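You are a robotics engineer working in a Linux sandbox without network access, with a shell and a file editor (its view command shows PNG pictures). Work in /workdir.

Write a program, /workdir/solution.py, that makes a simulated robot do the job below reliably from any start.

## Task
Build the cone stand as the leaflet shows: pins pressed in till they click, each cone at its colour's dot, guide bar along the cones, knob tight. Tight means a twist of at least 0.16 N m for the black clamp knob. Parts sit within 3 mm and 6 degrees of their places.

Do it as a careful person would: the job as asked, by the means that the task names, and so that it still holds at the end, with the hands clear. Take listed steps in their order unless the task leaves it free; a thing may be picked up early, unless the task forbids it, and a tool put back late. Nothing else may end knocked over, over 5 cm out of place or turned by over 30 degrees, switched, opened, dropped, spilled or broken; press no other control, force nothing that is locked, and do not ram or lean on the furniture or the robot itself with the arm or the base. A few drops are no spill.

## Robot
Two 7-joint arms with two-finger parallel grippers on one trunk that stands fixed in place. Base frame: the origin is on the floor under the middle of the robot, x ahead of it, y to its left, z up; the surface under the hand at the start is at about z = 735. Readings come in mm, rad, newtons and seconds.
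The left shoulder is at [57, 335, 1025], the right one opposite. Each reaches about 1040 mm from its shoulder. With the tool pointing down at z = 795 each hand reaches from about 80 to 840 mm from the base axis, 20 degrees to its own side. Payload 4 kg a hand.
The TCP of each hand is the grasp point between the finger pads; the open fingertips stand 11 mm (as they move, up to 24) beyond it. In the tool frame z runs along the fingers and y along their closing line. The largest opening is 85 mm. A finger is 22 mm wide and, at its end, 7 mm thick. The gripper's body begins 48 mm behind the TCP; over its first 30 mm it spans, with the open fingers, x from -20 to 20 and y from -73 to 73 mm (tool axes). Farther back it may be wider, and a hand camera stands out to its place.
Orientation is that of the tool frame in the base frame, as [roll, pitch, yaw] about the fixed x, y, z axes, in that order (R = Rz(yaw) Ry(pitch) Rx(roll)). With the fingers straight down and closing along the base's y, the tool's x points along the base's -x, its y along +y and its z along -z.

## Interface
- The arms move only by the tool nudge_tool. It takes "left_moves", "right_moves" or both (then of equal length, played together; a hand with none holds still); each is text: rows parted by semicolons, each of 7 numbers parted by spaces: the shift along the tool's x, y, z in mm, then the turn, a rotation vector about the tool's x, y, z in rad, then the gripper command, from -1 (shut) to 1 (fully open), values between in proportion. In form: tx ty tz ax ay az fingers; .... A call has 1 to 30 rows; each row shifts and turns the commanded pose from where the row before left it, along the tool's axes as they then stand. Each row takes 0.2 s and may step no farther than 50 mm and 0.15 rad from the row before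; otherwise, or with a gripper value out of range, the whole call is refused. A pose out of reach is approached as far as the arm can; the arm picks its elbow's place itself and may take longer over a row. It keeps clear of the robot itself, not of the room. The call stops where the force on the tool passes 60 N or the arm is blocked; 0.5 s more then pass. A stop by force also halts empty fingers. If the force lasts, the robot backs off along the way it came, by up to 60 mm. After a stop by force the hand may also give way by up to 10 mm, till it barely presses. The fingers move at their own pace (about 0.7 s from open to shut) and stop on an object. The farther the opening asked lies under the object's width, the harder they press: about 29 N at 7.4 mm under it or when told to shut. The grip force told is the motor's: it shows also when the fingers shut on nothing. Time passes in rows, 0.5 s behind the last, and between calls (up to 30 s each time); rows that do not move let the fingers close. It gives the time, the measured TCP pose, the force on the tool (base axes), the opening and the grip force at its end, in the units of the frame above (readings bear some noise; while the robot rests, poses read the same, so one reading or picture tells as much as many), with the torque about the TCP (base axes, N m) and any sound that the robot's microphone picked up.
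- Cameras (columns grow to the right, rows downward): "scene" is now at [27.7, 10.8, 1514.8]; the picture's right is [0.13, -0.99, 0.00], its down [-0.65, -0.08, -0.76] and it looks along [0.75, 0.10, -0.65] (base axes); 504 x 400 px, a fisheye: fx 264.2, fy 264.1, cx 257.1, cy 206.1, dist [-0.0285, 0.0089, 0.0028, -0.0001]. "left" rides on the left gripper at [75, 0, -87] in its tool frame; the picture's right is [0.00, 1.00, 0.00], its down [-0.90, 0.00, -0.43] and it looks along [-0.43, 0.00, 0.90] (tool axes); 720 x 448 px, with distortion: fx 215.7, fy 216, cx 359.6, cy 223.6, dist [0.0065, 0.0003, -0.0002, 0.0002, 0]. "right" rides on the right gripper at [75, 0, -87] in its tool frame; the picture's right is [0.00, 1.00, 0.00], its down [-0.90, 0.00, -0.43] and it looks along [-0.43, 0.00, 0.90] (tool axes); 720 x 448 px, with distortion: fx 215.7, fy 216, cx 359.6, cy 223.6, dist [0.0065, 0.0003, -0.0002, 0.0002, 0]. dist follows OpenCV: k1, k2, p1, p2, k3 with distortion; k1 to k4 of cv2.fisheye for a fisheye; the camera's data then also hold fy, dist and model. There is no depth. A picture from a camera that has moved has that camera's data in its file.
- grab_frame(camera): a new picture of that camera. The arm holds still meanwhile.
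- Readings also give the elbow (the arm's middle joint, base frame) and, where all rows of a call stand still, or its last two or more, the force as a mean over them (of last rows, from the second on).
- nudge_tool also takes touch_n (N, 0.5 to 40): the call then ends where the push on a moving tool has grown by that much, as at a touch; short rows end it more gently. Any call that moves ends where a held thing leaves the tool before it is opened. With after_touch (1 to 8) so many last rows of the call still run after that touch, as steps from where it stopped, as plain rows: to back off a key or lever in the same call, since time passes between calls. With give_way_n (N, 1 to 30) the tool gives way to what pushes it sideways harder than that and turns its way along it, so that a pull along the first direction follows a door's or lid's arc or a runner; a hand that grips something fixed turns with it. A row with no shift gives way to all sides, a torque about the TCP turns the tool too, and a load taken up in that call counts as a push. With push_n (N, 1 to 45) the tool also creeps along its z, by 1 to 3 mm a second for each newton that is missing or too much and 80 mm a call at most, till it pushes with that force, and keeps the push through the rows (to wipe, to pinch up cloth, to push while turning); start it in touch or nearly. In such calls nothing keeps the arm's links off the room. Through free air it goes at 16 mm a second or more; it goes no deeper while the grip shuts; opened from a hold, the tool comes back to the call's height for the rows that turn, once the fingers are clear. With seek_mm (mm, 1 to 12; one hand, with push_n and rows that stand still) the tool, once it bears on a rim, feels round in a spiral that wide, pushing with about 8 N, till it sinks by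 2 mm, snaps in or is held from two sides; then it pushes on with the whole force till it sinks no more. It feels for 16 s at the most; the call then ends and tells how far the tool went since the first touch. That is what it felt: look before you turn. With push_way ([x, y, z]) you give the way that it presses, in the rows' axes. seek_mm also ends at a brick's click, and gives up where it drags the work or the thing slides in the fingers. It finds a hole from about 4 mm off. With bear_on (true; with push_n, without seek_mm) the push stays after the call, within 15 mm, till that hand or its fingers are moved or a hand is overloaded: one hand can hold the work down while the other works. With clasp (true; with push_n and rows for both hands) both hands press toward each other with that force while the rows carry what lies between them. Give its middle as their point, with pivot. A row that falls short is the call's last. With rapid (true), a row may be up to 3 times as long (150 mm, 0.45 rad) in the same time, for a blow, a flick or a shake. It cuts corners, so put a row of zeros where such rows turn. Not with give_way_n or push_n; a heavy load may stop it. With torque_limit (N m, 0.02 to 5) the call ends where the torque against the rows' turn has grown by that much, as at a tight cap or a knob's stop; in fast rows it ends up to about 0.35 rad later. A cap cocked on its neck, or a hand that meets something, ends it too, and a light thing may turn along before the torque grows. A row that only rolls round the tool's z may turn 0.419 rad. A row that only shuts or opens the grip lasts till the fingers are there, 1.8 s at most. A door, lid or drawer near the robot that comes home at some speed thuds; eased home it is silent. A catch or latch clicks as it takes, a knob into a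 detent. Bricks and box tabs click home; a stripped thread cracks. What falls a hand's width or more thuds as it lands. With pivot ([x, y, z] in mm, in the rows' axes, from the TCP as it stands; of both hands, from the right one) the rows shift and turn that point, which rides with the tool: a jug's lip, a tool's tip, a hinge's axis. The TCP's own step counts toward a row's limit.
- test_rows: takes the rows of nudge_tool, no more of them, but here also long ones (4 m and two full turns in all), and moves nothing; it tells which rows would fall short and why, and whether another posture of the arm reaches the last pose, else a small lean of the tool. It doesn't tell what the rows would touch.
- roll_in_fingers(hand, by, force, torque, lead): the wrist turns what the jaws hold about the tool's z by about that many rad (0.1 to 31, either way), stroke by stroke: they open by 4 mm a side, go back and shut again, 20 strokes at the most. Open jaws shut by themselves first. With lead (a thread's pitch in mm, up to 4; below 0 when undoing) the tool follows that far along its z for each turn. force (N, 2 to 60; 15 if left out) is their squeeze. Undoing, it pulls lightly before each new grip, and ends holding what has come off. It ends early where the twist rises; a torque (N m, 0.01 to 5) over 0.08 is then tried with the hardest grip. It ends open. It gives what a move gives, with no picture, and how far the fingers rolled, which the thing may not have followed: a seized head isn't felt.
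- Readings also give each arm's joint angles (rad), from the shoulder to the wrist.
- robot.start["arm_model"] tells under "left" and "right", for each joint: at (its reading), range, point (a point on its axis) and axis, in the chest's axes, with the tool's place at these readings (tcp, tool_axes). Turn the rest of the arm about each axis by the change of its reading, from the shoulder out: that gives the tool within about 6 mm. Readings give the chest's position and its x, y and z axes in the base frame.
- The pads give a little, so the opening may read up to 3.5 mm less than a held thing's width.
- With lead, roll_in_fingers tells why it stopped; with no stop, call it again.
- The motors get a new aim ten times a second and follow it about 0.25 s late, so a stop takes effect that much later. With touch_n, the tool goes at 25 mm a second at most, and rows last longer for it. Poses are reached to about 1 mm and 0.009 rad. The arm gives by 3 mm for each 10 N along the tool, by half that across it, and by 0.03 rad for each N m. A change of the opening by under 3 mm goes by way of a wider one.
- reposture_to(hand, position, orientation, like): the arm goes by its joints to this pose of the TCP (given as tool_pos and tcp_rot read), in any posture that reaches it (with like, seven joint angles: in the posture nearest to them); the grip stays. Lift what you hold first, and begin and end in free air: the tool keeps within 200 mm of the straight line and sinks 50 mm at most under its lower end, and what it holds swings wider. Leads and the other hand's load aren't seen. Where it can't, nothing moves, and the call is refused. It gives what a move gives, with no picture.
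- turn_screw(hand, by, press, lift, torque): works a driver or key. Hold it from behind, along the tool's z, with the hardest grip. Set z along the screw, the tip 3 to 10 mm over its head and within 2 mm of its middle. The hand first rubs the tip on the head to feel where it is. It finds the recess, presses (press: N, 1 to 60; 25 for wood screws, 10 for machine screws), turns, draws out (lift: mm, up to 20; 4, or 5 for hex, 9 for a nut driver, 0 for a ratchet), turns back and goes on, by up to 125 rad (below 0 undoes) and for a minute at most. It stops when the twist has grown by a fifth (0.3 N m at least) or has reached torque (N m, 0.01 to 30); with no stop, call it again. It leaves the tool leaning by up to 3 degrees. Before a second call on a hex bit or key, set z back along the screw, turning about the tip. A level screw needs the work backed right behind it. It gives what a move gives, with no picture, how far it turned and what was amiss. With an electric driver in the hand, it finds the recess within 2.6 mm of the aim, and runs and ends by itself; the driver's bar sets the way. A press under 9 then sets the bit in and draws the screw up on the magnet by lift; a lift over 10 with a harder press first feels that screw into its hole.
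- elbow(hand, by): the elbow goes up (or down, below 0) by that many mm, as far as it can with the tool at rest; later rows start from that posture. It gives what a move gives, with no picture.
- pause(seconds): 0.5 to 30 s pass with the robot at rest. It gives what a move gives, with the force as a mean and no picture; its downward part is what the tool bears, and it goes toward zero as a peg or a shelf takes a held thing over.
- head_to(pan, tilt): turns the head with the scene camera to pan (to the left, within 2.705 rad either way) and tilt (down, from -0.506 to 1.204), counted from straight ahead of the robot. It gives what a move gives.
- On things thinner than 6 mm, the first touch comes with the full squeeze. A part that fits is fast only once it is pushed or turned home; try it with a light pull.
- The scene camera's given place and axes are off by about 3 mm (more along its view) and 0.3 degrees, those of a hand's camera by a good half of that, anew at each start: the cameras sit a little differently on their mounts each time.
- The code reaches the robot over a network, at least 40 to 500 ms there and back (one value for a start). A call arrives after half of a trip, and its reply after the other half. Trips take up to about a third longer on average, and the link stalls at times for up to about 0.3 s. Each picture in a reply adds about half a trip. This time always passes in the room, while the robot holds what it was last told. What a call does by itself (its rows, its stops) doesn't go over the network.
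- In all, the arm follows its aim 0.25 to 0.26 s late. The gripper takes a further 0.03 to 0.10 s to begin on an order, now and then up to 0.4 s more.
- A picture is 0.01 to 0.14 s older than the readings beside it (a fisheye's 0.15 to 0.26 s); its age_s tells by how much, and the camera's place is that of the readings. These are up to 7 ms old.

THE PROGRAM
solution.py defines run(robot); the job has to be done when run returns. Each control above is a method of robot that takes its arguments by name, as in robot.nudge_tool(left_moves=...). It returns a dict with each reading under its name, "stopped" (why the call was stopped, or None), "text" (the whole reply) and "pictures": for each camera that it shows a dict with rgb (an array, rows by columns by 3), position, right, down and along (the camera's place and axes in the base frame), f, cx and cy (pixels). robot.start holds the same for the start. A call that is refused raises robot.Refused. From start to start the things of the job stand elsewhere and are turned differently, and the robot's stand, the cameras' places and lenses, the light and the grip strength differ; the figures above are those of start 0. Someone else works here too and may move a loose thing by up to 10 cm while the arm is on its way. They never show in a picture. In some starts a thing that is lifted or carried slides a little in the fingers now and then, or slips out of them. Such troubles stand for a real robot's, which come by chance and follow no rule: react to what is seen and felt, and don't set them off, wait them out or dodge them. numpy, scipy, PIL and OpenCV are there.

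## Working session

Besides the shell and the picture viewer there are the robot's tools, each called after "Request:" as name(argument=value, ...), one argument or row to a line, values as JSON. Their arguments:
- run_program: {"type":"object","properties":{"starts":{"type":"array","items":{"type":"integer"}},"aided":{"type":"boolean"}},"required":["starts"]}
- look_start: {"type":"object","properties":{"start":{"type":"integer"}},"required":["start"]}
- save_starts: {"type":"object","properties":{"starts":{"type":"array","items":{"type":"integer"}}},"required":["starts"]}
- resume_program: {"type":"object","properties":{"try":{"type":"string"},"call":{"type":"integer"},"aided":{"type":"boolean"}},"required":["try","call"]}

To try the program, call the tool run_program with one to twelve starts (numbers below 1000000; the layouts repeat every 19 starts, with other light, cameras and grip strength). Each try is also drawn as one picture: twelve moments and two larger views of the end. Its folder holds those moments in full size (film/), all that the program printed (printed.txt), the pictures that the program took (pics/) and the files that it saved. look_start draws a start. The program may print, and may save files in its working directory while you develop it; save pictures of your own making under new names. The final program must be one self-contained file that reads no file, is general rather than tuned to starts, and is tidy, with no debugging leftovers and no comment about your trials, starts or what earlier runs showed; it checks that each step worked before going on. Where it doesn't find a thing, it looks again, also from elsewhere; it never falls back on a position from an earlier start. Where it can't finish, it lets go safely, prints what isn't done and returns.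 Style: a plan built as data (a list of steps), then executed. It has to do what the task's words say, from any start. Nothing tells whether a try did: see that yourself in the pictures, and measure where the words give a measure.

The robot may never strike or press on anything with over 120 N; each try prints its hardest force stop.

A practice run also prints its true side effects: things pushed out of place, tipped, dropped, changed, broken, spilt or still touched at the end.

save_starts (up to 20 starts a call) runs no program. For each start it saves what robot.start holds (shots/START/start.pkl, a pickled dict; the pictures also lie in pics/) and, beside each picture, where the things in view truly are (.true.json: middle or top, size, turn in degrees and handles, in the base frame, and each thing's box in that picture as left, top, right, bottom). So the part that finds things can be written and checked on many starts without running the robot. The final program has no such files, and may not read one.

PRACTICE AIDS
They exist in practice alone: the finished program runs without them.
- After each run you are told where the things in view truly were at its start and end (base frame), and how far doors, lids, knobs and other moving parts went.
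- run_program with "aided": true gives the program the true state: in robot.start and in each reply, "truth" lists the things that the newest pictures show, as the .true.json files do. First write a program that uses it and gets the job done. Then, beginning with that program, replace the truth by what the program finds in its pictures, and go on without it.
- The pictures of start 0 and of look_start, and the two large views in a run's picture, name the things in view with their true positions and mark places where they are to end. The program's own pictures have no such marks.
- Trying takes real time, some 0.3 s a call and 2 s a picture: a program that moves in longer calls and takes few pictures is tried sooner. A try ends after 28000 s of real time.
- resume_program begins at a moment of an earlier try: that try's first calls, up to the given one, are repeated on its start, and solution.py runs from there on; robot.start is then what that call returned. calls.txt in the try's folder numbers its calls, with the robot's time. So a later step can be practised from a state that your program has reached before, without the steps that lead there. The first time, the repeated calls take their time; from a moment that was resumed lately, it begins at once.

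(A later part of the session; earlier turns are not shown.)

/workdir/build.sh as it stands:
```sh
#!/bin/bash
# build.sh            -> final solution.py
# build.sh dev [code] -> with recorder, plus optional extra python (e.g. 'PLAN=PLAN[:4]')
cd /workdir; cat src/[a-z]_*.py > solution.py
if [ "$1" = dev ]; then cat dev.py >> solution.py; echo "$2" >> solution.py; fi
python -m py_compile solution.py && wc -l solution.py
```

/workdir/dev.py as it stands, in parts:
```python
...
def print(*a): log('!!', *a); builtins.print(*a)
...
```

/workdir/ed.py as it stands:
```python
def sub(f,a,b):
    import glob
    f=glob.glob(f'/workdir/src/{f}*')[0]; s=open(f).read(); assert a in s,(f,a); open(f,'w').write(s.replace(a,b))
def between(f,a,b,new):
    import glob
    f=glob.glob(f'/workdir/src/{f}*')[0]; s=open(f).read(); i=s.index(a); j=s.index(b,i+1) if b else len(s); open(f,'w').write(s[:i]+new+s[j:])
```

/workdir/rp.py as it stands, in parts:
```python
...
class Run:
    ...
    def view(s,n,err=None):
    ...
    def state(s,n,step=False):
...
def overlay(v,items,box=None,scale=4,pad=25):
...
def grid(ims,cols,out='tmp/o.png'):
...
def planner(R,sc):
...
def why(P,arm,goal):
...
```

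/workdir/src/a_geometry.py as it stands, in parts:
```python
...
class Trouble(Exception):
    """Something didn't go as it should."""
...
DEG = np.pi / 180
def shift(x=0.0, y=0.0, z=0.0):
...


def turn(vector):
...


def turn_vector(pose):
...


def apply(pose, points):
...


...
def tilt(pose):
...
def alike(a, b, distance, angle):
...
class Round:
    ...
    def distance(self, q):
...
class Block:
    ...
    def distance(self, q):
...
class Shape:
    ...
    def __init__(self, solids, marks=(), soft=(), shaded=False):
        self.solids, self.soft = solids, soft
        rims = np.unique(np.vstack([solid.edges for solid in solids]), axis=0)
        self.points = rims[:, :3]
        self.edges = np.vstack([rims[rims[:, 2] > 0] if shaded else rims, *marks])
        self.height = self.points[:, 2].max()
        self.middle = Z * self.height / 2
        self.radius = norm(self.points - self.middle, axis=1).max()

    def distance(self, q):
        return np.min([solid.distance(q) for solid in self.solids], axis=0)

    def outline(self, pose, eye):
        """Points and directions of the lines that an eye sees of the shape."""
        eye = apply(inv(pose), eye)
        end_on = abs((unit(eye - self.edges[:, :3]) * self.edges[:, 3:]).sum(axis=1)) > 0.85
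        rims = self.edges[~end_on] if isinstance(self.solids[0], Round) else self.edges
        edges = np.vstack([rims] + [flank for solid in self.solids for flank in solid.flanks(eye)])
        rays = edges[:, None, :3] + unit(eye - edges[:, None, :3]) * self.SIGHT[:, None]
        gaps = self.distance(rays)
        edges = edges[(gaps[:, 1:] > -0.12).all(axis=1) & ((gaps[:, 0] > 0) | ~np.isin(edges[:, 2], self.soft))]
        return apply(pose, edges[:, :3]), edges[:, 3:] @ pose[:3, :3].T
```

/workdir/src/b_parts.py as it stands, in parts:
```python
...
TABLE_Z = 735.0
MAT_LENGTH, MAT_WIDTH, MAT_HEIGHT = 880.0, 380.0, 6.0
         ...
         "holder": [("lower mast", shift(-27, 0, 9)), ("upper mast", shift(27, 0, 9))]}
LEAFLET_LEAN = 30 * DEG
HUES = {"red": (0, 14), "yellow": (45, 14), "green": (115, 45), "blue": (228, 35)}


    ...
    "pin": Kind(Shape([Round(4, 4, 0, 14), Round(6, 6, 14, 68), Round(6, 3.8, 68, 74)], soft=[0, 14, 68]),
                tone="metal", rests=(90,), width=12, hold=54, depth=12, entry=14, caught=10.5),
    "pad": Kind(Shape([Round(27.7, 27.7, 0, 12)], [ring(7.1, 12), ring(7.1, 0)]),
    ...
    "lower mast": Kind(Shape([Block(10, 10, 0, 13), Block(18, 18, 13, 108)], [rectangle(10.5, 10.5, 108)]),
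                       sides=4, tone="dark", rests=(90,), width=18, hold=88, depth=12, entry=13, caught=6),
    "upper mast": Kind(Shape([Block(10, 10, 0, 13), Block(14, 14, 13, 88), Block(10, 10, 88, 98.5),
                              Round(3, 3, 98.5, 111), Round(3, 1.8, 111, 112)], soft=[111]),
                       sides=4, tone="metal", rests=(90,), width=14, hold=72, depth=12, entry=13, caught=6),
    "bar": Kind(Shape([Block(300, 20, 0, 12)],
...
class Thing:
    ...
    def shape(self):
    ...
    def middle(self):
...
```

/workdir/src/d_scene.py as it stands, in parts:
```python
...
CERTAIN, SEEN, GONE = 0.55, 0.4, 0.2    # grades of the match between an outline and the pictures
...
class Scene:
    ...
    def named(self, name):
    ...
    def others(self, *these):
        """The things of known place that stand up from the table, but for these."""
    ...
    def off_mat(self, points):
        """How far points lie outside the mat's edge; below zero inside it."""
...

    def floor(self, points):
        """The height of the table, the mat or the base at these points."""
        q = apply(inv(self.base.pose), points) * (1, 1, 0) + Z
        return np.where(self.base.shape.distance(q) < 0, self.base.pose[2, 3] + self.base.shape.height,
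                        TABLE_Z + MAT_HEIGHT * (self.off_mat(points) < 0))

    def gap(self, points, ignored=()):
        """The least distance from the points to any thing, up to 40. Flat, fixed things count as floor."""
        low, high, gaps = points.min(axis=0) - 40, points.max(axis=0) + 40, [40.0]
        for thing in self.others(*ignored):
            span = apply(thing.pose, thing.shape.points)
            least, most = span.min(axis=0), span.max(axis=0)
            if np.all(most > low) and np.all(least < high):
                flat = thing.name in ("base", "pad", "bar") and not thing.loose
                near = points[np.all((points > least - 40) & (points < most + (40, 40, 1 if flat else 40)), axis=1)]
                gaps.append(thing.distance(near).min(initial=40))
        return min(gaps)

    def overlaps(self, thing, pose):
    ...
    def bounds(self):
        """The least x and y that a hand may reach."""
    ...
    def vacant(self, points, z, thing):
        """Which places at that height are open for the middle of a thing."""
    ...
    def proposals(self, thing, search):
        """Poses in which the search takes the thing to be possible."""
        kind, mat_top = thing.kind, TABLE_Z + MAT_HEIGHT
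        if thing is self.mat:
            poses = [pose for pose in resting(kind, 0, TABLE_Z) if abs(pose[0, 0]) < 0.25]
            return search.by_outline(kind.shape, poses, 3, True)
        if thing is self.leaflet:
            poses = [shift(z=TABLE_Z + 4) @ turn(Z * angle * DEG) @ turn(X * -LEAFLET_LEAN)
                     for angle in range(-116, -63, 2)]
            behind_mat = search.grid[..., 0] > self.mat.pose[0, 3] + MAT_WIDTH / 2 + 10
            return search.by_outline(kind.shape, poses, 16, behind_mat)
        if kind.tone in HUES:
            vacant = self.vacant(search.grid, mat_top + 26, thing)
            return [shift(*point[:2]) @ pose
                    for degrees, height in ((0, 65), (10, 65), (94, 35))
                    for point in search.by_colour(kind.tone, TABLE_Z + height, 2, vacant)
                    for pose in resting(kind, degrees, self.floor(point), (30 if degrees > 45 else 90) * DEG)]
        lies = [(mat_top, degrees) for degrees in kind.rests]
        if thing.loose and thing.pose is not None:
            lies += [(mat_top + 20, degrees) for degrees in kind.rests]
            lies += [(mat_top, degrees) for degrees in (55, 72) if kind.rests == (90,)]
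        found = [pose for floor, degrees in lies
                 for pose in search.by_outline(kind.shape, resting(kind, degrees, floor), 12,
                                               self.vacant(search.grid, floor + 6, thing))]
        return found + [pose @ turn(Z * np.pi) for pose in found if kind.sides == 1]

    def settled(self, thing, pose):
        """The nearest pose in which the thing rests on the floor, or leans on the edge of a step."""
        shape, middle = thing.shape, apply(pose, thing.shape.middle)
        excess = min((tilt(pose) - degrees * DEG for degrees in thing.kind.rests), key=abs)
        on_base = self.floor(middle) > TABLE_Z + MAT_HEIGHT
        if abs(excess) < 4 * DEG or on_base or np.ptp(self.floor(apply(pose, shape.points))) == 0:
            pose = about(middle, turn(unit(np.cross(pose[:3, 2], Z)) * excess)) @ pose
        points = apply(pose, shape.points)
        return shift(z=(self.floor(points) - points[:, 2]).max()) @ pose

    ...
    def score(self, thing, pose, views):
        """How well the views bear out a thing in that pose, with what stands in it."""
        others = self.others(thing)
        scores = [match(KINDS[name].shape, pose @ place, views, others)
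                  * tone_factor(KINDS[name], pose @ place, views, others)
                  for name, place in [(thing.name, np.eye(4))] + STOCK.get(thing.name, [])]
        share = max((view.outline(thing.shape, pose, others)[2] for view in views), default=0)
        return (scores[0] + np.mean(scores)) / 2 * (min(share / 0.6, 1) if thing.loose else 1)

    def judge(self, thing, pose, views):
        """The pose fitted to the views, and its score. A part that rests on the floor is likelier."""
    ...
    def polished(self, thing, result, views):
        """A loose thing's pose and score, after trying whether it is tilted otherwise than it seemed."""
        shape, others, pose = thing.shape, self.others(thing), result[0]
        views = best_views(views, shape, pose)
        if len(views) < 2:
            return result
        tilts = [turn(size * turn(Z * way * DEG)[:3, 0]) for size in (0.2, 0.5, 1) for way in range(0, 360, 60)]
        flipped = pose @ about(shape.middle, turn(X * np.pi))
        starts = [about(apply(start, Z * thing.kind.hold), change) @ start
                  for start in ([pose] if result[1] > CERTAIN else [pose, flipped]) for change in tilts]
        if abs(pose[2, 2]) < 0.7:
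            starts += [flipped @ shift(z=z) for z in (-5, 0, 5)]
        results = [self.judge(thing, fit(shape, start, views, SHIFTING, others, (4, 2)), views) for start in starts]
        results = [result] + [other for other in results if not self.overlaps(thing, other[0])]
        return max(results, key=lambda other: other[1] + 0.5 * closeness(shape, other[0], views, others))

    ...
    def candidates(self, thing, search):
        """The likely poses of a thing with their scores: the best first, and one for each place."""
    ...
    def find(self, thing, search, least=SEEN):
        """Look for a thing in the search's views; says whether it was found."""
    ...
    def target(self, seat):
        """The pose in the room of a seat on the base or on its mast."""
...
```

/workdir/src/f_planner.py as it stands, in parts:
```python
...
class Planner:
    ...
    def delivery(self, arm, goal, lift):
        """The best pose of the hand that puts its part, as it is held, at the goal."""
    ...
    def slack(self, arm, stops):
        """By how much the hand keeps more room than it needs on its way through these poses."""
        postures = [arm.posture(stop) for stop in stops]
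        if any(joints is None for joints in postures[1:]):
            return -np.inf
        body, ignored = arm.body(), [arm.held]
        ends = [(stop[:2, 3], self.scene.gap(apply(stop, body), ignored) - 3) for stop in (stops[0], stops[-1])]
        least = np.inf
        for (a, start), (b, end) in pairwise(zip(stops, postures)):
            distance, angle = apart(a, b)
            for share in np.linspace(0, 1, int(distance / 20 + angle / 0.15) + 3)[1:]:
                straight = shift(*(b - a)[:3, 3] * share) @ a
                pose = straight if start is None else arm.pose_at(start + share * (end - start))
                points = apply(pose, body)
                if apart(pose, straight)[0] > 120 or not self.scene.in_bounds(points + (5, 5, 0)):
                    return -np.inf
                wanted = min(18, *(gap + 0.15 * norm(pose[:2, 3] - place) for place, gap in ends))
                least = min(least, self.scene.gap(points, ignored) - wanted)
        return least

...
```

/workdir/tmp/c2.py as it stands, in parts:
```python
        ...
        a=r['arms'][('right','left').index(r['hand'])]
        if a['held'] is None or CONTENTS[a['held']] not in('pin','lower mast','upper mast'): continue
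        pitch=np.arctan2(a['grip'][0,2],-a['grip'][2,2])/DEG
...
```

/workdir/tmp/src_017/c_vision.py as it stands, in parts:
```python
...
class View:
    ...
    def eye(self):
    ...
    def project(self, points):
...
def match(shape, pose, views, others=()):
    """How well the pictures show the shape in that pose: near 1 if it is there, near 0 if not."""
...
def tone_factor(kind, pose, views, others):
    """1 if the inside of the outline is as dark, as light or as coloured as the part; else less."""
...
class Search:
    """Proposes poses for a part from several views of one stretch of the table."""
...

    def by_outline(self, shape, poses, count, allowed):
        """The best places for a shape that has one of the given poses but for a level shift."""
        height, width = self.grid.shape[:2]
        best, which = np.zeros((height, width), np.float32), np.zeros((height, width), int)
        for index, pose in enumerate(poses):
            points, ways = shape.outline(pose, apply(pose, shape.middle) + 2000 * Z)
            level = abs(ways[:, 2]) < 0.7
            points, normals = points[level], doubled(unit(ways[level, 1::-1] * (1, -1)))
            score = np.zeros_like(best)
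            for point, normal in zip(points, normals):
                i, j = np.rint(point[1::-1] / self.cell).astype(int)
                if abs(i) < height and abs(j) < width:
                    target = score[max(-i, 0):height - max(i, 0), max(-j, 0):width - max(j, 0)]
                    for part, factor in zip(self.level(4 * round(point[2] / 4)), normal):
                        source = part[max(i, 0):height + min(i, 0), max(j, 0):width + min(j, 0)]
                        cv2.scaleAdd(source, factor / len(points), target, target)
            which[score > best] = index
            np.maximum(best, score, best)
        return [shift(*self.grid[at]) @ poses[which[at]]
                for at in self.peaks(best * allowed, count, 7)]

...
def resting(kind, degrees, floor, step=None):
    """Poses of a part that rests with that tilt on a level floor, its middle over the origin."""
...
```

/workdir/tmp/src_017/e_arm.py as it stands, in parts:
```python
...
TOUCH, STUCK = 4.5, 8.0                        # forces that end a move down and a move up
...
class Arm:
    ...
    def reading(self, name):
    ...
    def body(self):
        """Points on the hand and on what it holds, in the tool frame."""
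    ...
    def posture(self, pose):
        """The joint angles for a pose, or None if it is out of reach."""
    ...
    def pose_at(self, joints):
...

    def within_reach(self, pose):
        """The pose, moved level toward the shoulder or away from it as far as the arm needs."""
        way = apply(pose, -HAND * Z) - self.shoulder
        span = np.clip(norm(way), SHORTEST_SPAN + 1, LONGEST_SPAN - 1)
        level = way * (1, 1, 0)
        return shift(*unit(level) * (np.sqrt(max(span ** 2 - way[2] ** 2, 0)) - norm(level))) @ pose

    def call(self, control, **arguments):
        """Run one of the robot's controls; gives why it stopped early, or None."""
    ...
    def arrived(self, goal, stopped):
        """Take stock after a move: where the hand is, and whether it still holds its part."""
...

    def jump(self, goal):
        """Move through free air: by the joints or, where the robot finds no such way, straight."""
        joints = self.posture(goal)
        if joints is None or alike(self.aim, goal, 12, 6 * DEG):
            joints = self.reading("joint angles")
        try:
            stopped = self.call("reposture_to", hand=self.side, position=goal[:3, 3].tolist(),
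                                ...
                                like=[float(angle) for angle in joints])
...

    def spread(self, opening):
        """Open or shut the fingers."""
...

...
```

```bash
cd /workdir; cat > tmp/c3.py <<'E'
exec(open('rp.py').read())
def pose(p,o):
    g=shift(*p); g[:3,:3]=Rotation.from_euler('xyz',o).as_matrix(); return g
R=Run('018_start38')
for ln,z,g in((145,892.4,pose([640.46,-128.5,961.1],[np.pi,-0.83277,1.56852])),(162,894.9,pose([640.46,-130.26,959.04],[-np.pi,1.04782,-1.57307]))):
    sc,_=R.state(ln); P=planner(R,sc); a=P.arms[0]; aim=R.looks[ln]['arms'][0]['aim']; t=sc.named('lower mast')[0]
    a.held=t; a.grip=inv(aim)@t.pose; s=shift(z=z-aim[2,3])@aim
    j0,j1=a.posture(s),a.posture(g); print(j0,j1)
    for u in np.linspace(0,1,11):
        p=a.pose_at(j0+u*(j1-j0)); B=apply(p,a.body()); print(round(u,1),p[:3,3],round(sc.gap(B,[t]),1),B[:,2].min().round(),B[:,1].min().round(),B[:,0].max().round(), round(sc.leaflet.distance(B).min()))
    print(sc.bounds(), sc.leaflet.pose[:3,3])
    if ln==145:
        a.aim=shift(z=811.4-aim[2,3])@aim; why(P,a,P.delivery(a,sc.target(shift(z=7)),33).hover)
E
python - < tmp/c3.py; grep -A12 -m1 REFUSED runs/015_start58/log.txt | cut -c1-200 | sed -e 's/  */ /g'; tail -12 runs/018_start38/log.txt | cut -c1-200
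```

```text
[-0.7  0.7  0.   1.8 -1.   0.9 -0.9] [-0.   0.8  0.   1.2 -0.9  1.3  2. ]
0.0 [ 544.4 -500.6  892.4] 40.0 865.0 -717.0 616.0 299
0.1 [ 567.3 -471.4  899.4] 40.0 870.0 -703.0 620.0 269
0.2 [ 587.8 -439.6  906.4] 40.0 873.0 -685.0 625.0 248
0.3 [ 605.6 -405.6  913.4] 40.0 873.0 -663.0 674.0 236
0.4 [ 620.4 -369.5  920.4] 40.0 871.0 -639.0 706.0 225
0.5 [ 632.2 -331.7  927.4] 40.0 867.0 -611.0 719.0 218
0.6 [ 640.7 -292.6  934.3] 40.0 863.0 -581.0 725.0 204
0.7 [ 645.8 -252.3  941.2] 40.0 859.0 -547.0 748.0 193
0.8 [ 647.5 -211.4  947.9] 40.0 857.0 -512.0 751.0 178
0.9 [ 645.8 -170.   954.6] 39.8 859.0 -474.0 736.0 187
1.0 [ 640.5 -128.5  961.1] 40.0 865.0 -434.0 708.0 180
[ 115.  -728.5] [780.3 -13.7 739. ]
from [ 544.4 -500.6  811.4] [-0.7  0.8  0.   1.8 -1.1  0.8 -0.7] to [ 622.5 -110.6  877.1] [ 0.6  0.6  0.   2.  -1.1 -0.5  0.6]
      8.8 [([544.0, -501.0, 892.0], True), ([682.0, -306.0, 944.0], True), ([622.0, -111.0, 961.0], True)]
[-0.6  0.6  0.   1.6 -0.7  1.   1.8] [-0.1  0.9  0.   1.3 -1.1  1.4 -1. ]
0.0 [ 546.2 -501.8  894.9] 40.0 866.0 -691.0 629.0 301
0.1 [ 566.8 -468.9  898.6] 40.0 869.0 -678.0 655.0 268
0.2 [ 585.2 -434.4  903. ] 40.0 870.0 -663.0 674.0 236
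0.3 [ 601.3 -398.6  908. ] 35.8 869.0 -646.0 689.0 206
0.4 [ 615.  -361.7  913.6] 35.4 867.0 -627.0 701.0 179
0.5 [ 626.1 -323.9  919.8] 40.0 863.0 -607.0 722.0 154
0.6 [ 634.5 -285.5  926.6] 40.0 858.0 -583.0 737.0 137
0.7 [ 640.2 -246.6  934. ] 40.0 854.0 -559.0 742.0 132
0.8 [ 643.1 -207.6  941.9] 40.0 853.0 -533.0 738.0 141
0.9 [ 643.2 -168.8  950.3] 39.7 856.0 -504.0 725.0 157
1.0 [ 640.5 -130.3  959. ] 40.0 865.0 -475.0 708.0 158
[ 115.  -728.5] [780.3 -13.7 739. ]
 REFUSED reposture_to {'hand': 'left', 'position': [413.0970518678486, 235.2018533780118, 889.6061996070598], 'orientation': [-3.141592653449714, -0.418879020516596, -0.7853981634544238], 'like': [0
!! pad at +55 mm: the robot refused a move: it found no way there; nothing moved
 REFUSED reposture_to {'hand': 'left', 'position': [413.0970518678486, 235.2018533780118, 889.6061996070598], 'orientation': [-3.141592653449714, -0.418879020516596, -0.7853981634544238], 'like': [0
!! pad at +55 mm: the robot refused a move: it found no way there; nothing moved
 REFUSED reposture_to {'hand': 'left', 'position': [413.0970518678486, 235.2018533780118, 889.6061996070598], 'orientation': [-3.141592653449714, -0.418879020516596, -0.7853981634544238], 'like': [0
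 REFUSED reposture_to {'hand': 'left', 'position': [413.0970518678486, 235.2018533780118, 889.6061996070598], 'orientation': [-3.141592653449714, -0.418879020516596, -0.7853981634544238], 'like': [0
!! pad at +55 mm: the robot refused a move: it found no way there; nothing moved
 REFUSED reposture_to {'hand': 'left', 'position': [413.0970518678486, 235.2018533780118, 889.6061996070598], 'orientation': [-3.141592653449714, -0.418879020516596, -0.7853981634544238], 'like': [0
!! pad at +55 mm: the robot refused a move: it found no way there; nothing moved
 REFUSED reposture_to {'hand': 'left', 'position': [413.0970518678486, 235.2018533780118, 889.6061996070598], 'orientation': [-3.141592653449714, -0.418879020516596, -0.7853981634544238], 'like': [0
 REFUSED reposture_to {'hand': 'left', 'position': [413.0970518678486, 235.2018533780118, 889.6061996070598], 'orientation': [-3.141592653449714, -0.418879020516596, -0.7853981634544238], 'like': [0
!! pad at +55 mm: the robot refused a move: it found no way there; nothing moved
 143 +13.4 l repost e[ 0.3 -0.4 -0. ] dj0.03 j7=1.5 @[413.4 234.8 889.6] F[ 0.2 0.1 -0.3] w56.0/32.8 
   170 +3.1 r rows18 [-35.    0.   60.6] g0 touch_n=4.5 @[607.  241.6 770.3] F[-0.5 -0.1  0.7] w17.8/36.6 stopped in row 10 (right hand): the force on the tool change
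   171 +1.2 r rows2 [0. 0. 0.] g32  @[607.  241.6 770.2] F[-0.7 -1.   0. ] w32.5/0.0 
   172 +1.9 r rows6 [ 14.1  -0.1 -25.7] g32 touch_n=8.0 @[606.1 240.7 799.1] F[ 0.6  0.  -0.4] w32.5/0.0 
   173 +0.9 r repost e[ 0.4 -0.4  0.5] dj0.03 j7=-0.1 @[607.4 241.2 813.8] F[ 0.7 -0.2  0.1] w32.5/0.0 
   174 look right
  confirm lower mast True [635.9 269.5 750.1] t90.0 h134.7 ERR [-0.1 -0.5  0.1] t90 h135.0 0.48
   175 +1.7 r repost e[ 0.6 -0.1  0.3] dj0.03 j7=-0.0 @[607.6 241.5 890.9] F[ 1.1 -0.4  0.2] w32.5/0.0 
   176 +2.4 r repost e[-0.3 -0.4  0.5] dj0.02 j7=0.3 @[ 697.2 -183.4  964.4] F[ 0.7 -1.  -0.6] w32.5/0.0 
   177 +2.5 r repost e[-0.7  0.1  0.8] dj0.02 j7=0.6 @[ 519.7 -499.7 1014.7] F[-0.6  0.2  0.4] w32.5/0.1 
   178 +2.2 r repost e[-0.2  0.2  0.3] dj0.09 j7=0.9 @[ 246.3 -580.3 1035.3] F[-0.1 -1.2  0.4] w32.5/0.0 
!! Not done: black mast into the base; silver mast into the black one; guide bar onto the mast; knob onto the stud
!! clock 468.9 real 1193 cpu 230 MB 286
```

```bash
cd /workdir; rm -rf tmp/src_018; cp -r src tmp/src_018; cat > tmp/e1.py <<'E'
from ed import *
sub('b_','tone="metal", rests=(90,), width=12','tone="metal", rests=ROD_RESTS, width=12')
sub('b_','tone="dark", rests=(90,)','tone="dark", rests=ROD_RESTS')
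sub('b_','sides=4, tone="metal", rests=(90,)','sides=4, tone="metal", rests=ROD_RESTS')
sub('b_','LEAFLET_LEAN = 30 * DEG\n','LEAFLET_LEAN = 30 * DEG\nROD_RESTS = (0, 90)\n')
sub('d_','kind.rests == (90,)','kind.rests == ROD_RESTS')
between('d_','    def floor(self','    def gap(','''    def floor(self, points):
        """The height of the table at these points, or of the mat, base, rack or holder on it."""
        height = TABLE_Z + MAT_HEIGHT * (self.off_mat(points) < 0)
        for slab in (self.base, self.rack, self.holder):
            if slab.known:
                over = slab.shape.distance(apply(inv(slab.pose), points) * (1, 1, 0) + Z) < 0
                height = np.where(over, slab.pose[2, 3] + slab.shape.height, height)
        return height

''')
sub('d_','''flat = thing.name in ("base", "pad", "bar") and not thing.loose''','''flat = thing.name in ("base", "rack", "holder", "pad", "bar") and not thing.loose''')
E
python - < tmp/e1.py
cat > tmp/c4.py <<'E'
exec(open('rp.py').read())
cv2.setNumThreads(1)
CASES=[(20,'pin',55),(20,'lower mast',123),(20,'upper mast',184),(22,'pin',52),(22,'lower mast',216),(24,'pin',58),(24,'lower mast',116),(26,'pin',57),(26,'pin',193),(26,'upper mast',400),(31,'pin',82),(31,'lower mast',225),(31,'upper mast',397),(35,'pin',55),(35,'lower mast',183),(38,'lower mast',93),(51,'upper mast',146),(51,'lower mast',99)]
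def case(d,name,n):
    R=Run(f'018_start{d}'); ns=[k for k in sorted(R.looks) if k>=n][:3]; sc,_=R.state(n); t=[t for t in sc.named(name) if not t.known][-1]
    V=[R.view(k) for k in ns]; c=t.middle; r=200+t.shape.radius
    return R,sc,t,V,Search(V,c-r,c+r)
if sys.argv[1:]:
  for d,name,n in CASES[int(sys.argv[1])::2]:
    t0=time.time(); R,sc,t,V,S=case(d,name,n); c=t.middle
    C=sc.candidates(t,S); ok=sc.find(t,S,SEEN)
    print(d,name,c.round(),'|',*[f"{apply(p,t.shape.middle).round()}t{tilt(p)/DEG:.0f}/{s:.2f}" for p,s in C[:3]],'=>',ok and f"{t.middle.round()}t{tilt(t.pose)/DEG:.0f}/{sc.score(t,t.pose,V):.2f}",round(time.time()-t0),flush=True)
E
(python - 0 < tmp/c4.py > tmp/o0.txt &  python - 1 < tmp/c4.py > tmp/o1.txt; wait); sort tmp/o0.txt tmp/o1.txt | sed 's/  */ /g; s/\. / /g; s/\.]/]/g'
```

```text
20 lower mast [ 460 -407 920] | [ 460 -407 817]t0/0.77 [ 381 -215 751]t90/0.31 [ 427 -376 778]t57/0.25 => [ 460 -407 817]t0/0.77 20
20 pin [462 -89 841] | [411 -63 747]t90/0.73 [386 115 747]t90/0.41 [ 526 -228 747]t90/0.36 => [411 -63 747]t90/0.74 16
20 upper mast [ 587 -207 921] | [ 587 -207 797]t0/0.44 [433 -51 769]t90/0.43 [ 389 -355 748]t90/0.39 => [ 587 -207 797]t0/0.44 26
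22 lower mast [ 412 -231 919] | [ 414 -231 795]t0/0.62 [223 -85 789]t0/0.33 [ 489 -166 780]t54/0.27 => [ 414 -231 795]t0/0.62 16
22 pin [360 9 840] | [358 9 798]t0/0.53 [480 99 747]t90/0.39 [281 209 753]t78/0.37 => [358 9 798]t0/0.53 18
24 lower mast [394 -54 919] | [395 -54 795]t0/0.74 [583 -32 746]t90/0.35 [ 190 -258 755]t94/0.24 => [395 -54 795]t0/0.74 23
24 pin [264 111 902] | [178 74 749]t85/0.56 [170 -91 741]t90/0.51 [169 208 741]t90/0.50 => [178 74 747]t90/0.58 16
26 pin [407 40 902] | [407 40 778]t0/0.53 [331 118 747]t90/0.42 [284 -19 747]t90/0.40 => [407 40 778]t0/0.53 20
26 pin [409 79 902] | [407 40 778]t0/0.55 [379 57 767]t90/0.55 [284 -19 747]t90/0.44 => [382 58 767]t90/0.64 18
26 upper mast [ 366 -200 881] | [ 367 -139 765]t99/0.61 [ 278 -223 757]t103/0.44 [ 171 -353 743]t90/0.43 => [ 367 -139 765]t99/0.62 31
31 lower mast [ 455 -277 919] | [ 335 -165 750]t90/0.27 [335 -58 750]t90/0.27 [ 317 -106 768]t59/0.24 => False 21
31 pin [407 -34 903] | [440 -34 765]t56/0.63 [ 470 -159 747]t90/0.42 [539 -36 767]t90/0.38 => [439 -34 765]t125/0.78 20
31 upper mast [ 460 -234 921] | [334 -60 782]t94/0.39 [ 459 -233 797]t0/0.38 [ 334 -236 748]t90/0.34 => False 30
35 lower mast [ 525 -179 919] | [ 526 -179 795]t0/0.61 [380 -11 770]t90/0.42 [380 -34 781]t74/0.36 => [ 526 -179 795]t0/0.61 20
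35 pin [520 -86 902] | [382 19 763]t90/0.50 [383 -17 765]t90/0.46 [383 81 766]t90/0.41 => [383 19 766]t99/0.52 17
38 lower mast [ 567 -225 919] | [ 626 -226 770]t90/0.57 [582 -15 751]t90/0.44 [ 580 -182 751]t90/0.38 => [ 626 -226 770]t90/0.57 23
51 lower mast [360 -78 919] | [ 367 -143 750]t90/0.58 [217 -15 768]t60/0.46 [ 217 -105 771]t54/0.43 => [ 367 -143 750]t90/0.59 21
51 upper mast [309 -99 880] | [338 -48 763]t74/0.48 [224 15 776]t56/0.42 [224 44 777]t56/0.41 => [338 -48 763]t73/0.48 33
```

```bash
cd /workdir; cat > tmp/c5.py <<'E'
import sys; A=sys.argv[1:]; sys.argv=sys.argv[:1]
exec(open('tmp/c4.py').read())
out={}
for d,name,n in CASES[int(A[0])::2]:
    R,sc,t,V,S=case(d,name,n); C=sc.candidates(t,S); o=sc.others(t); out[d,name,n]=C
    def ext(p): return [round(match(t.shape,p@shift(z=s*(t.shape.height+5)),V,o),2) for s in(-1,1)]
    def half(p): return [round(match(t.shape,p@shift(z=s),V,o),2) for s in(-25,25)]
    print(d,name,*[f"| t{tilt(p)/DEG:.0f}/{s:.2f} {ext(p)} {half(p)}" for p,s in C[:3]],flush=True)
pickle.dump(out,open(f'tmp/cand{A[0]}.pkl','wb'))
E
(python - 0 < tmp/c5.py > tmp/o0.txt &  python - 1 < tmp/c5.py > tmp/o1.txt; wait); sort tmp/o0.txt tmp/o1.txt | sed 's/0\././g'
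cat > tmp/c6.py <<'E'
import sys; sys.argv=sys.argv[:1]
exec(open('tmp/c4.py').read())
ims=[]
for (d,name,n),m in (((31,'lower mast',225),310),((35,'pin',55),150),((51,'upper mast',146),540)):
    R,sc,t,V,S=case(d,name,n); m=min(R.looks,key=lambda k:abs(k-m)); true=R.state(m)[0].things[sc.things.index(t)].pose
    print(d,apply(true,t.shape.middle),sc.score(t,true,V),[v.outline(t.shape,true,sc.others(t))[2] for v in V])
    for v in V:
        c=np.clip(v.project(apply(true,t.shape.middle)[None])[0].astype(int),70,(650,378)); ims.append(overlay(v,[(t.shape,true)],(*(c-70),*(c+70)),2))
grid(ims,6)
E
python - < tmp/c6.py
```

```text
20 lower mast | t0/.77 [-.01, .01] [.41, .45] | t90/.31 [.41, .41] [.39, .47] | t57/.25 [.12, .06] [.15, .24]
20 pin | t90/.73 [.0, .15] [.18, .32] | t90/.41 [.38, .4] [.43, .38] | t90/.36 [.18, -.03] [.32, .15]
20 upper mast | t0/.44 [-.16, -.09] [.11, .17] | t90/.43 [-.05, .16] [.23, .39] | t90/.39 [.35, .25] [.36, .63]
22 lower mast | t0/.62 [.07, .01] [.35, .33] | t0/.33 [.1, .02] [.32, .3] | t54/.27 [.11, -.02] [.24, .17]
22 pin | t0/.53 [-.06, -.19] [.25, .14] | t90/.39 [.11, .09] [.34, .31] | t78/.37 [.2, .38] [.33, .35]
24 lower mast | t0/.74 [.04, -.02] [.32, .38] | t90/.35 [-.13, .02] [.02, .09] | t94/.24 [.11, .32] [.36, .35]
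24 pin | t85/.56 [.05, .03] [.22, .22] | t90/.51 [.37, .53] [.45, .49] | t90/.50 [.35, .47] [.47, .48]
26 pin | t0/.53 [-.08, -.09] [.29, .3] | t90/.42 [.2, .37] [.31, .32] | t90/.40 [.14, .38] [.19, .39]
26 pin | t0/.55 [-.0, -.08] [.31, .28] | t90/.55 [-.03, -.27] [.33, .27] | t90/.44 [.09, .33] [.22, .37]
26 upper mast | t99/.61 [-.01, -.04] [.29, .29] | t103/.44 [.2, .15] [.34, .24] | t90/.43 [.14, .0] [.41, .35]
31 lower mast | t90/.27 [.45, .33] [.4, .38] | t90/.27 [.39, .46] [.47, .49] | t59/.24 [.3, .33] [.34, .35]
31 pin | t56/.63 [-.3, -.08] [.27, .32] | t90/.42 [.19, .03] [.35, .28] | t90/.38 [.11, .06] [.18, .13]
31 upper mast | t94/.39 [.32, .46] [.47, .51] | t0/.38 [-.05, -.05] [.17, .1] | t90/.34 [.33, .29] [.33, .3]
35 lower mast | t0/.61 [-.13, -.06] [.22, .26] | t90/.42 [.31, .29] [.41, .4] | t74/.36 [.12, .21] [.38, .29]
35 pin | t90/.50 [.22, .35] [.45, .49] | t90/.46 [-.05, .46] [.29, .36] | t90/.41 [.24, .11] [.45, .33]
38 lower mast | t90/.57 [-.05, -.03] [.28, .36] | t90/.44 [.38, .15] [.41, .41] | t90/.38 [.31, .03] [.32, .12]
51 lower mast | t90/.58 [.02, -.08] [.19, .17] | t60/.46 [.35, .38] [.38, .42] | t54/.43 [.33, .41] [.4, .37]
51 upper mast | t74/.48 [.11, .03] [.33, .26] | t56/.42 [.2, .18] [.33, .36] | t56/.41 [.14, .14] [.36, .25]
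31 [ 501.9 -236.8  750.1] 0.4496549857559556 [np.float64(0.9913793103448276), np.float64(1.0), np.float64(1.0)]
35 [541.  -46.8 767. ] 0.44119439772560726 [np.float64(0.7936507936507936), np.float64(1.0), np.float64(1.0)]
51 [340.7 -35.4 759.3] 0.5809935936274343 [np.float64(1.0), np.float64(1.0), np.float64(1.0)]
```

View /workdir/tmp/o.png

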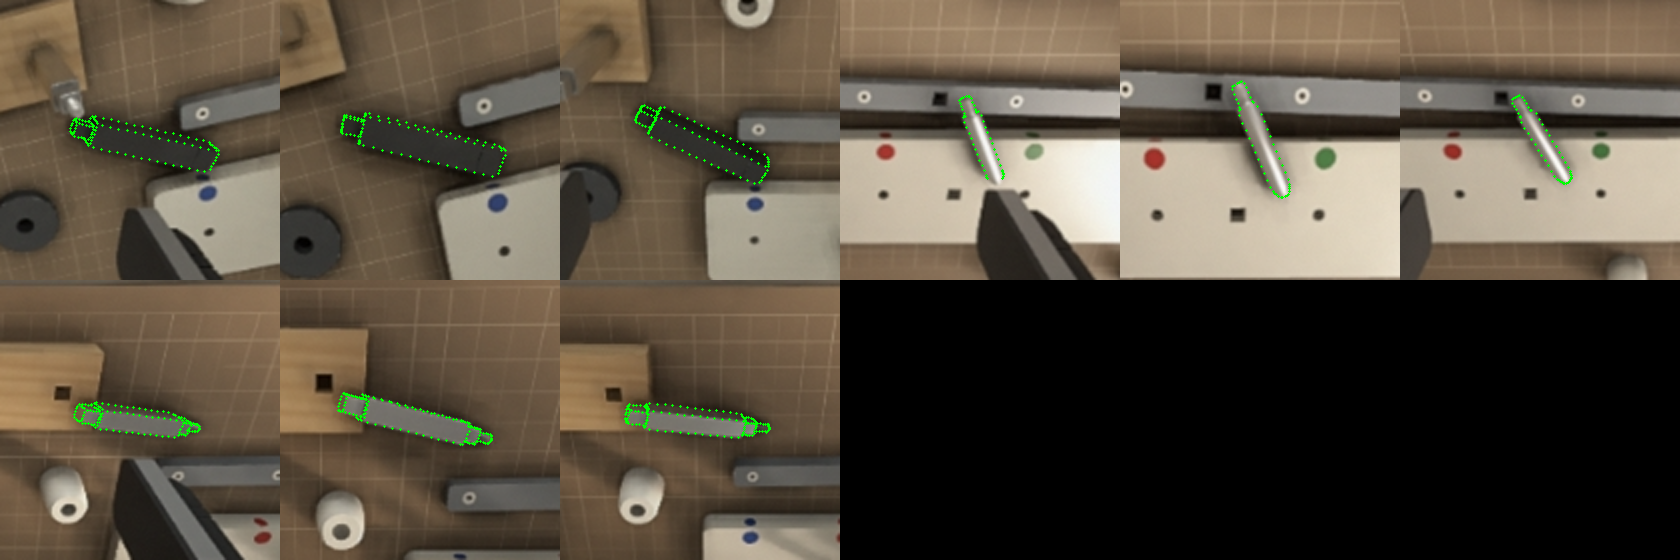

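```bash
cd /workdir; cat > tmp/e2.py <<'E'
from ed import *
sub('b_','ROD_RESTS = (0, 90)\n','')
sub('b_','rests=ROD_RESTS','rests=(0, 90)')
sub('d_','kind.rests == ROD_RESTS','kind.shape.slender')
sub('a_','''        self.radius = norm(self.points - self.middle, axis=1).max()
''','''        self.radius = norm(self.points - self.middle, axis=1).max()
        self.slender = self.height > 5 * np.ptp(self.points[:, 0])
''')
sub('a_','''    def outline(self, pose, eye):''','''    def past_ends(self, pose):
        """The shifts that put a lying rod past each of its ends, where a long edge would look the same."""
        way = (self.height + 5) * pose[:3, 2] * (1, 1, 0)
        return [way, -way] if self.slender and tilt(pose) > 45 * DEG else []

    def outline(self, pose, eye):''')
sub('c_','''    def by_outline(self''','''    def read_aside(self, image, way):
        """For each cell, the image's value that far from it."""
        matrix = np.column_stack([np.eye(2), np.rint(way[:2] / self.cell)])
        return cv2.warpAffine(image, matrix, image.shape[::-1], flags=cv2.WARP_INVERSE_MAP)

    def by_outline(self''')
sub('c_','''            which[score > best] = index''','''            score -= sum(np.maximum(self.read_aside(score, way), 0) for way in shape.past_ends(pose)) / 2
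            which[score > best] = index''')
sub('d_','''        return (scores[0] + np.mean(scores)) / 2 * (min(share / 0.6, 1) if thing.loose else 1)''',
'''        echoes = [max(match(thing.shape, shift(*way) @ pose, views, others), 0) for way in thing.shape.past_ends(pose)]
        return (scores[0] + np.mean(scores) - 0.7 * sum(echoes)) / 2 * (min(share / 0.6, 1) if thing.loose else 1)''')
sub('d_','for z in (-5, 0, 5)]','for z in (-12, -5, 0, 5, 12)]')
sub('d_','''        on_base = self.floor(middle) > TABLE_Z + MAT_HEIGHT
        if abs(excess) < 4 * DEG or on_base or''','''        on_slab = self.floor(middle) > TABLE_Z + MAT_HEIGHT
        if abs(excess) < 4 * DEG or on_slab or''')
# arm: fall back on rows along the planned way
sub('e_','''    def within_reach(self, pose):''','''    def path(self, first, last):
        """Poses, short steps apart, that lead from one to another: by the joints if both are in reach."""
        start, end = self.posture(first), self.posture(last)
        way, rotation = (last - first)[:3, 3], turn_vector(inv(first) @ last)
        if start is None or end is None:
            shares = np.linspace(0, 1, int(norm(way) / 20 + norm(rotation) / 0.14) + 3)
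            return [shift(*way * share) @ first @ turn(rotation * share) for share in shares[1:]]
        count = int(max(norm(way) / 20 + norm(rotation) / 0.15, abs(end - start).sum() / 0.14)) + 3
        return [self.pose_at(joints) for joints in np.linspace(start, end, count)[1:]]

    def within_reach(self, pose):''')
between('e_','    def jump(self','    def spread(','''    def follow(self, poses):
        """Move gently through these poses; gives why it stopped early, or None."""
        steps = [inv(a) @ b for a, b in pairwise([self.aim, *poses])]
        rows, stopped = [[*step[:3, 3], *turn_vector(step)] for step in steps], None
        for first in range(0, len(rows), 30):
            stopped = stopped or self.rows(rows[first:first + 30], touch_n=STUCK)
        return stopped

    def jump(self, goal):
        """Move through free air: in one go or, where the robot finds no way, in small steps."""
        joints = self.posture(goal)
        if joints is None or alike(self.aim, goal, 12, 6 * DEG):
            joints = self.reading("joint angles")
        try:
            stopped = self.call("reposture_to", hand=self.side, position=goal[:3, 3].tolist(),
                                orientation=Rotation.from_matrix(goal[:3, :3]).as_euler("xyz").tolist(),
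                                like=[float(angle) for angle in joints])
        except Trouble:
            stopped = self.follow(self.path(self.aim, goal))
        self.arrived(goal, stopped)
        if stopped:
            raise Trouble(f"the {self.side} hand was stopped: {stopped}")

''')
between('f_','''        postures = [arm.posture(stop) for stop in stops]''','''                points = apply(pose, body)''','''        if any(arm.posture(stop) is None for stop in stops[1:]):
            return -np.inf
        body, ignored = arm.body(), [arm.held]
        ends = [(stop[:2, 3], self.scene.gap(apply(stop, body), ignored) - 3) for stop in (stops[0], stops[-1])]
        least = np.inf
        for a, b in pairwise(stops):
            path = arm.path(a, b)
            for count, pose in enumerate(path, 1):
                straight = shift(*(b - a)[:3, 3] * count / len(path)) @ a
''')
E
python - < tmp/e2.py; ./build.sh
(python - 0 < tmp/c4.py > tmp/o0.txt &  python - 1 < tmp/c4.py > tmp/o1.txt; wait); sort tmp/o0.txt tmp/o1.txt | sed 's/  */ /g; s/\. / /g; s/\.]/]/g; s/\[ /[/g; s/0\././g'
```

```text
1926 solution.py
20 lower mast [460 -407 920] | [460 -407 817]t0/.77 [600 -198 770]t90/.32 [428 -391 774]t58/.27 => [460 -407 817]t0/.77 26
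20 pin [462 -89 841] | [411 -63 747]t90/.67 [526 -12 747]t90/.34 [636 -10 767]t90/.32 => [411 -63 747]t90/.69 24
20 upper mast [587 -207 921] | [587 -207 797]t0/.44 [433 -51 768]t90/.36 [389 -413 749]t90/.35 => [587 -207 797]t0/.44 33
22 lower mast [412 -231 919] | [414 -231 795]t0/.62 [223 -85 789]t0/.33 [229 -165 789]t0/.26 => [414 -231 795]t0/.62 21
22 pin [360 9 840] | [358 9 798]t0/.53 [323 132 768]t96/.31 [335 -15 747]t90/.29 => [358 9 798]t0/.53 23
24 lower mast [394 -54 919] | [395 -54 795]t0/.74 [583 -32 746]t90/.35 => [395 -54 795]t0/.74 29
24 pin [264 111 902] | [178 74 747]t90/.57 [289 117 760]t82/.37 [171 -107 741]t90/.36 => [178 74 745]t95/.61 22
26 pin [407 40 902] | [407 40 778]t0/.53 [282 43 800]t1/.34 [282 -193 778]t0/.31 => [407 40 778]t0/.53 22
26 pin [409 79 902] | [407 40 778]t0/.55 [379 57 767]t90/.55 [421 121 747]t90/.34 => [382 58 767]t90/.64 21
26 upper mast [366 -200 881] | [367 -139 765]t99/.62 [170 -369 743]t90/.45 [273 -25 797]t5/.31 => [367 -139 765]t99/.62 33
31 lower mast [455 -277 919] | [603 -244 770]t90/.30 [507 -132 751]t90/.27 [576 -244 767]t74/.27 => False 28
31 pin [407 -34 903] | [440 -34 765]t56/.63 [537 22 762]t80/.34 [535 -34 762]t81/.32 => [439 -34 765]t125/.78 23
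31 upper mast [460 -234 921] | [459 -233 797]t0/.38 [590 -243 764]t71/.32 [334 -433 749]t90/.26 => False 37
35 lower mast [525 -179 919] | [526 -179 795]t0/.61 [382 31 773]t85/.35 [380 -31 784]t68/.34 => [526 -179 795]t0/.61 24
35 pin [520 -86 902] | [534 -53 767]t90/.41 [533 46 747]t90/.34 [337 -298 747]t90/.30 => [536 -54 776]t108/.46 23
38 lower mast [567 -225 919] | [626 -226 770]t90/.57 [376 -110 776]t55/.36 [578 -188 751]t90/.32 => [626 -226 770]t90/.57 24
51 lower mast [360 -78 919] | [367 -143 750]t90/.58 [218 27 789]t0/.41 [219 -89 789]t0/.39 => [367 -143 750]t90/.58 25
51 upper mast [309 -99 880] | [339 -32 764]t99/.33 [225 -177 775]t58/.31 [224 59 779]t53/.28 => [341 -36 760]t107/.48 40
```

```bash
cd /workdir; cat > tmp/c6.py <<'E'
import sys; sys.argv=sys.argv[:1]
exec(open('tmp/c4.py').read())
R,sc,t,V,S=case(31,'lower mast',225); m=min(R.looks,key=lambda k:abs(k-310)); true=R.state(m)[0].things[sc.things.index(t)].pose; c=apply(true,t.shape.middle)
P=S.by_outline(t.shape,resting(t.kind,90,741),60,sc.vacant(S.grid,747,t))
for i,p in enumerate(P):
    if norm(apply(p,t.shape.middle)-c)<30 or i<4:
        q,s=sc.judge(t,p,V); print(i,apply(p,t.shape.middle),p[:3,2],apply(q,t.shape.middle),round(s,2),sc.overlaps(t,q),tone_factor(t.kind,q,V,sc.others(t)))
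print(true[:3,2],sc.judge(t,true,V)[1],sc.overlaps(t,true),match(t.shape,true,V))
E
python - < tmp/c6.py
```

```text
0 [ 375.9 -334.3  750. ] [ 0. -1.  0.] [ 376.5 -337.3  771.9] 0.07 False 0.55
1 [ 375.9 -324.3  750. ] [-0.1  1.   0. ] [ 376.8 -321.2  775.9] 0.08 False 0.55
2 [ 595.9 -244.3  750. ] [ 1. -0.  0.] [ 603.1 -243.8  769.9] 0.3 False 1.0
3 [ 569.9 -244.3  750. ] [-1. -0.  0.] [ 568.4 -245.   770.3] 0.19 False 1.0
31 [ 501.9 -238.3  750. ] [0.5 0.9 0. ] [ 501.7 -237.3  750. ] 0.29 False 1.0
35 [ 507.9 -224.3  750. ] [-0.5 -0.9  0. ] [ 507.9 -225.7  750. ] 0.34 False 1.0
48 [ 529.9 -234.3  750. ] [0.5 0.9 0. ] [ 526.5 -234.7  770.3] 0.04 False 0.55
[0.5 0.9 0. ] 0.28947548457893046 False 0.45115569407369693
```

```bash
cd /workdir; cat > tmp/c6.py <<'E'
import sys; sys.argv=sys.argv[:1]
exec(open('tmp/c4.py').read())
R,sc,t,V,S=case(31,'lower mast',225); m=min(R.looks,key=lambda k:abs(k-310)); true=R.state(m)[0].things[sc.things.index(t)].pose; c=apply(true,t.shape.middle)
P=S.by_outline(t.shape,resting(t.kind,90,741),48,sc.vacant(S.grid,747,t)); o=sc.others(t)
t0=time.time(); print([tone_factor(t.kind,p,V,o) for p in P],time.time()-t0)
print([match(t.shape,shift(*w)@true,V,o) for w in t.shape.past_ends(true)])
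ns=[k for k in sorted(R.looks) if 225<=k<=m]; print(ns)
for k in ns:
    v=R.view(k); print(k,round(norm(v.eye-c)),round(match(t.shape,true,[v],o),2),[round(match(t.shape,shift(*w)@true,[v],o),2) for w in t.shape.past_ends(true)],end=' | ')
E
python - < tmp/c6.py
```

```text
[1.0, 1.0, 1.0, 1.0, 1.0, 0.55, 0.55, 0.55, 0.55, 0.55, 0.55, 0.55, 0.55, 0.55, 0.55, 0.55, 1.0, 0.55, 0.55, 0.55, 1.0, 1.0, 0.55, 0.55, 1.0, 0.55, 0.55, 0.55, 1.0, 0.55, 0.55, 1.0, 0.55, 0.55, 0.55, 1.0, 0.55, 0.55, 0.55, 0.55, 0.55, 0.55, 0.55, 0.55, 0.55, 0.55, 0.55, 0.55] 0.4441983699798584
[0.126703037428043, 0.3237929095875487]
[225, 227, 229, 232, 236, 240, 244, 248, 252, 256, 260, 264, 267, 269, 271, 273, 275, 277, 282, 284, 286, 288, 290, 292, 297, 301, 305, 310]
225 349 0.47 [0.13, 0.16] | 227 300 0.33 [0.14, 0.32] | 229 340 0.49 [0.09, 0.38] | 232 343 0.56 [0.0, 0.0] | 236 311 0.48 [-0.0, 0.06] | 240 211 0.54 [0.0, 0.13] | 244 380 0.21 [0.08, 0.0] | 248 383 0.0 [0.0, 0.0] | 252 266 0.52 [0.0, 0.12] | 256 383 0.67 [-0.08, 0.0] | 260 367 0.53 [-0.05, -0.08] | 264 257 0.58 [0.0, 0.12] | 267 359 0.41 [0.12, 0.17] | 269 378 0.54 [0.05, 0.08] | 271 378 0.3 [0.0, 0.28] | 273 472 0.53 [0.08, -0.04] | 275 472 0.54 [0.19, -0.14] | 277 362 0.53 [0.0, 0.12] | 282 412 0.0 [0.01, 0.0] | 284 413 0.0 [0.07, 0.0] | 286 600 0.0 [0.0, 0.0] | 288 794 0.65 [-0.06, -0.01] | 290 760 0.0 [0.08, 0.0] | 292 588 0.0 [0.0, 0.0] | 297 219 0.57 [0.09, 0.24] | 301 219 0.51 [0.09, 0.03] | 305 219 0.54 [-0.0, 0.08] | 310 154 0.55 [-0.05, 0.03] | 
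```

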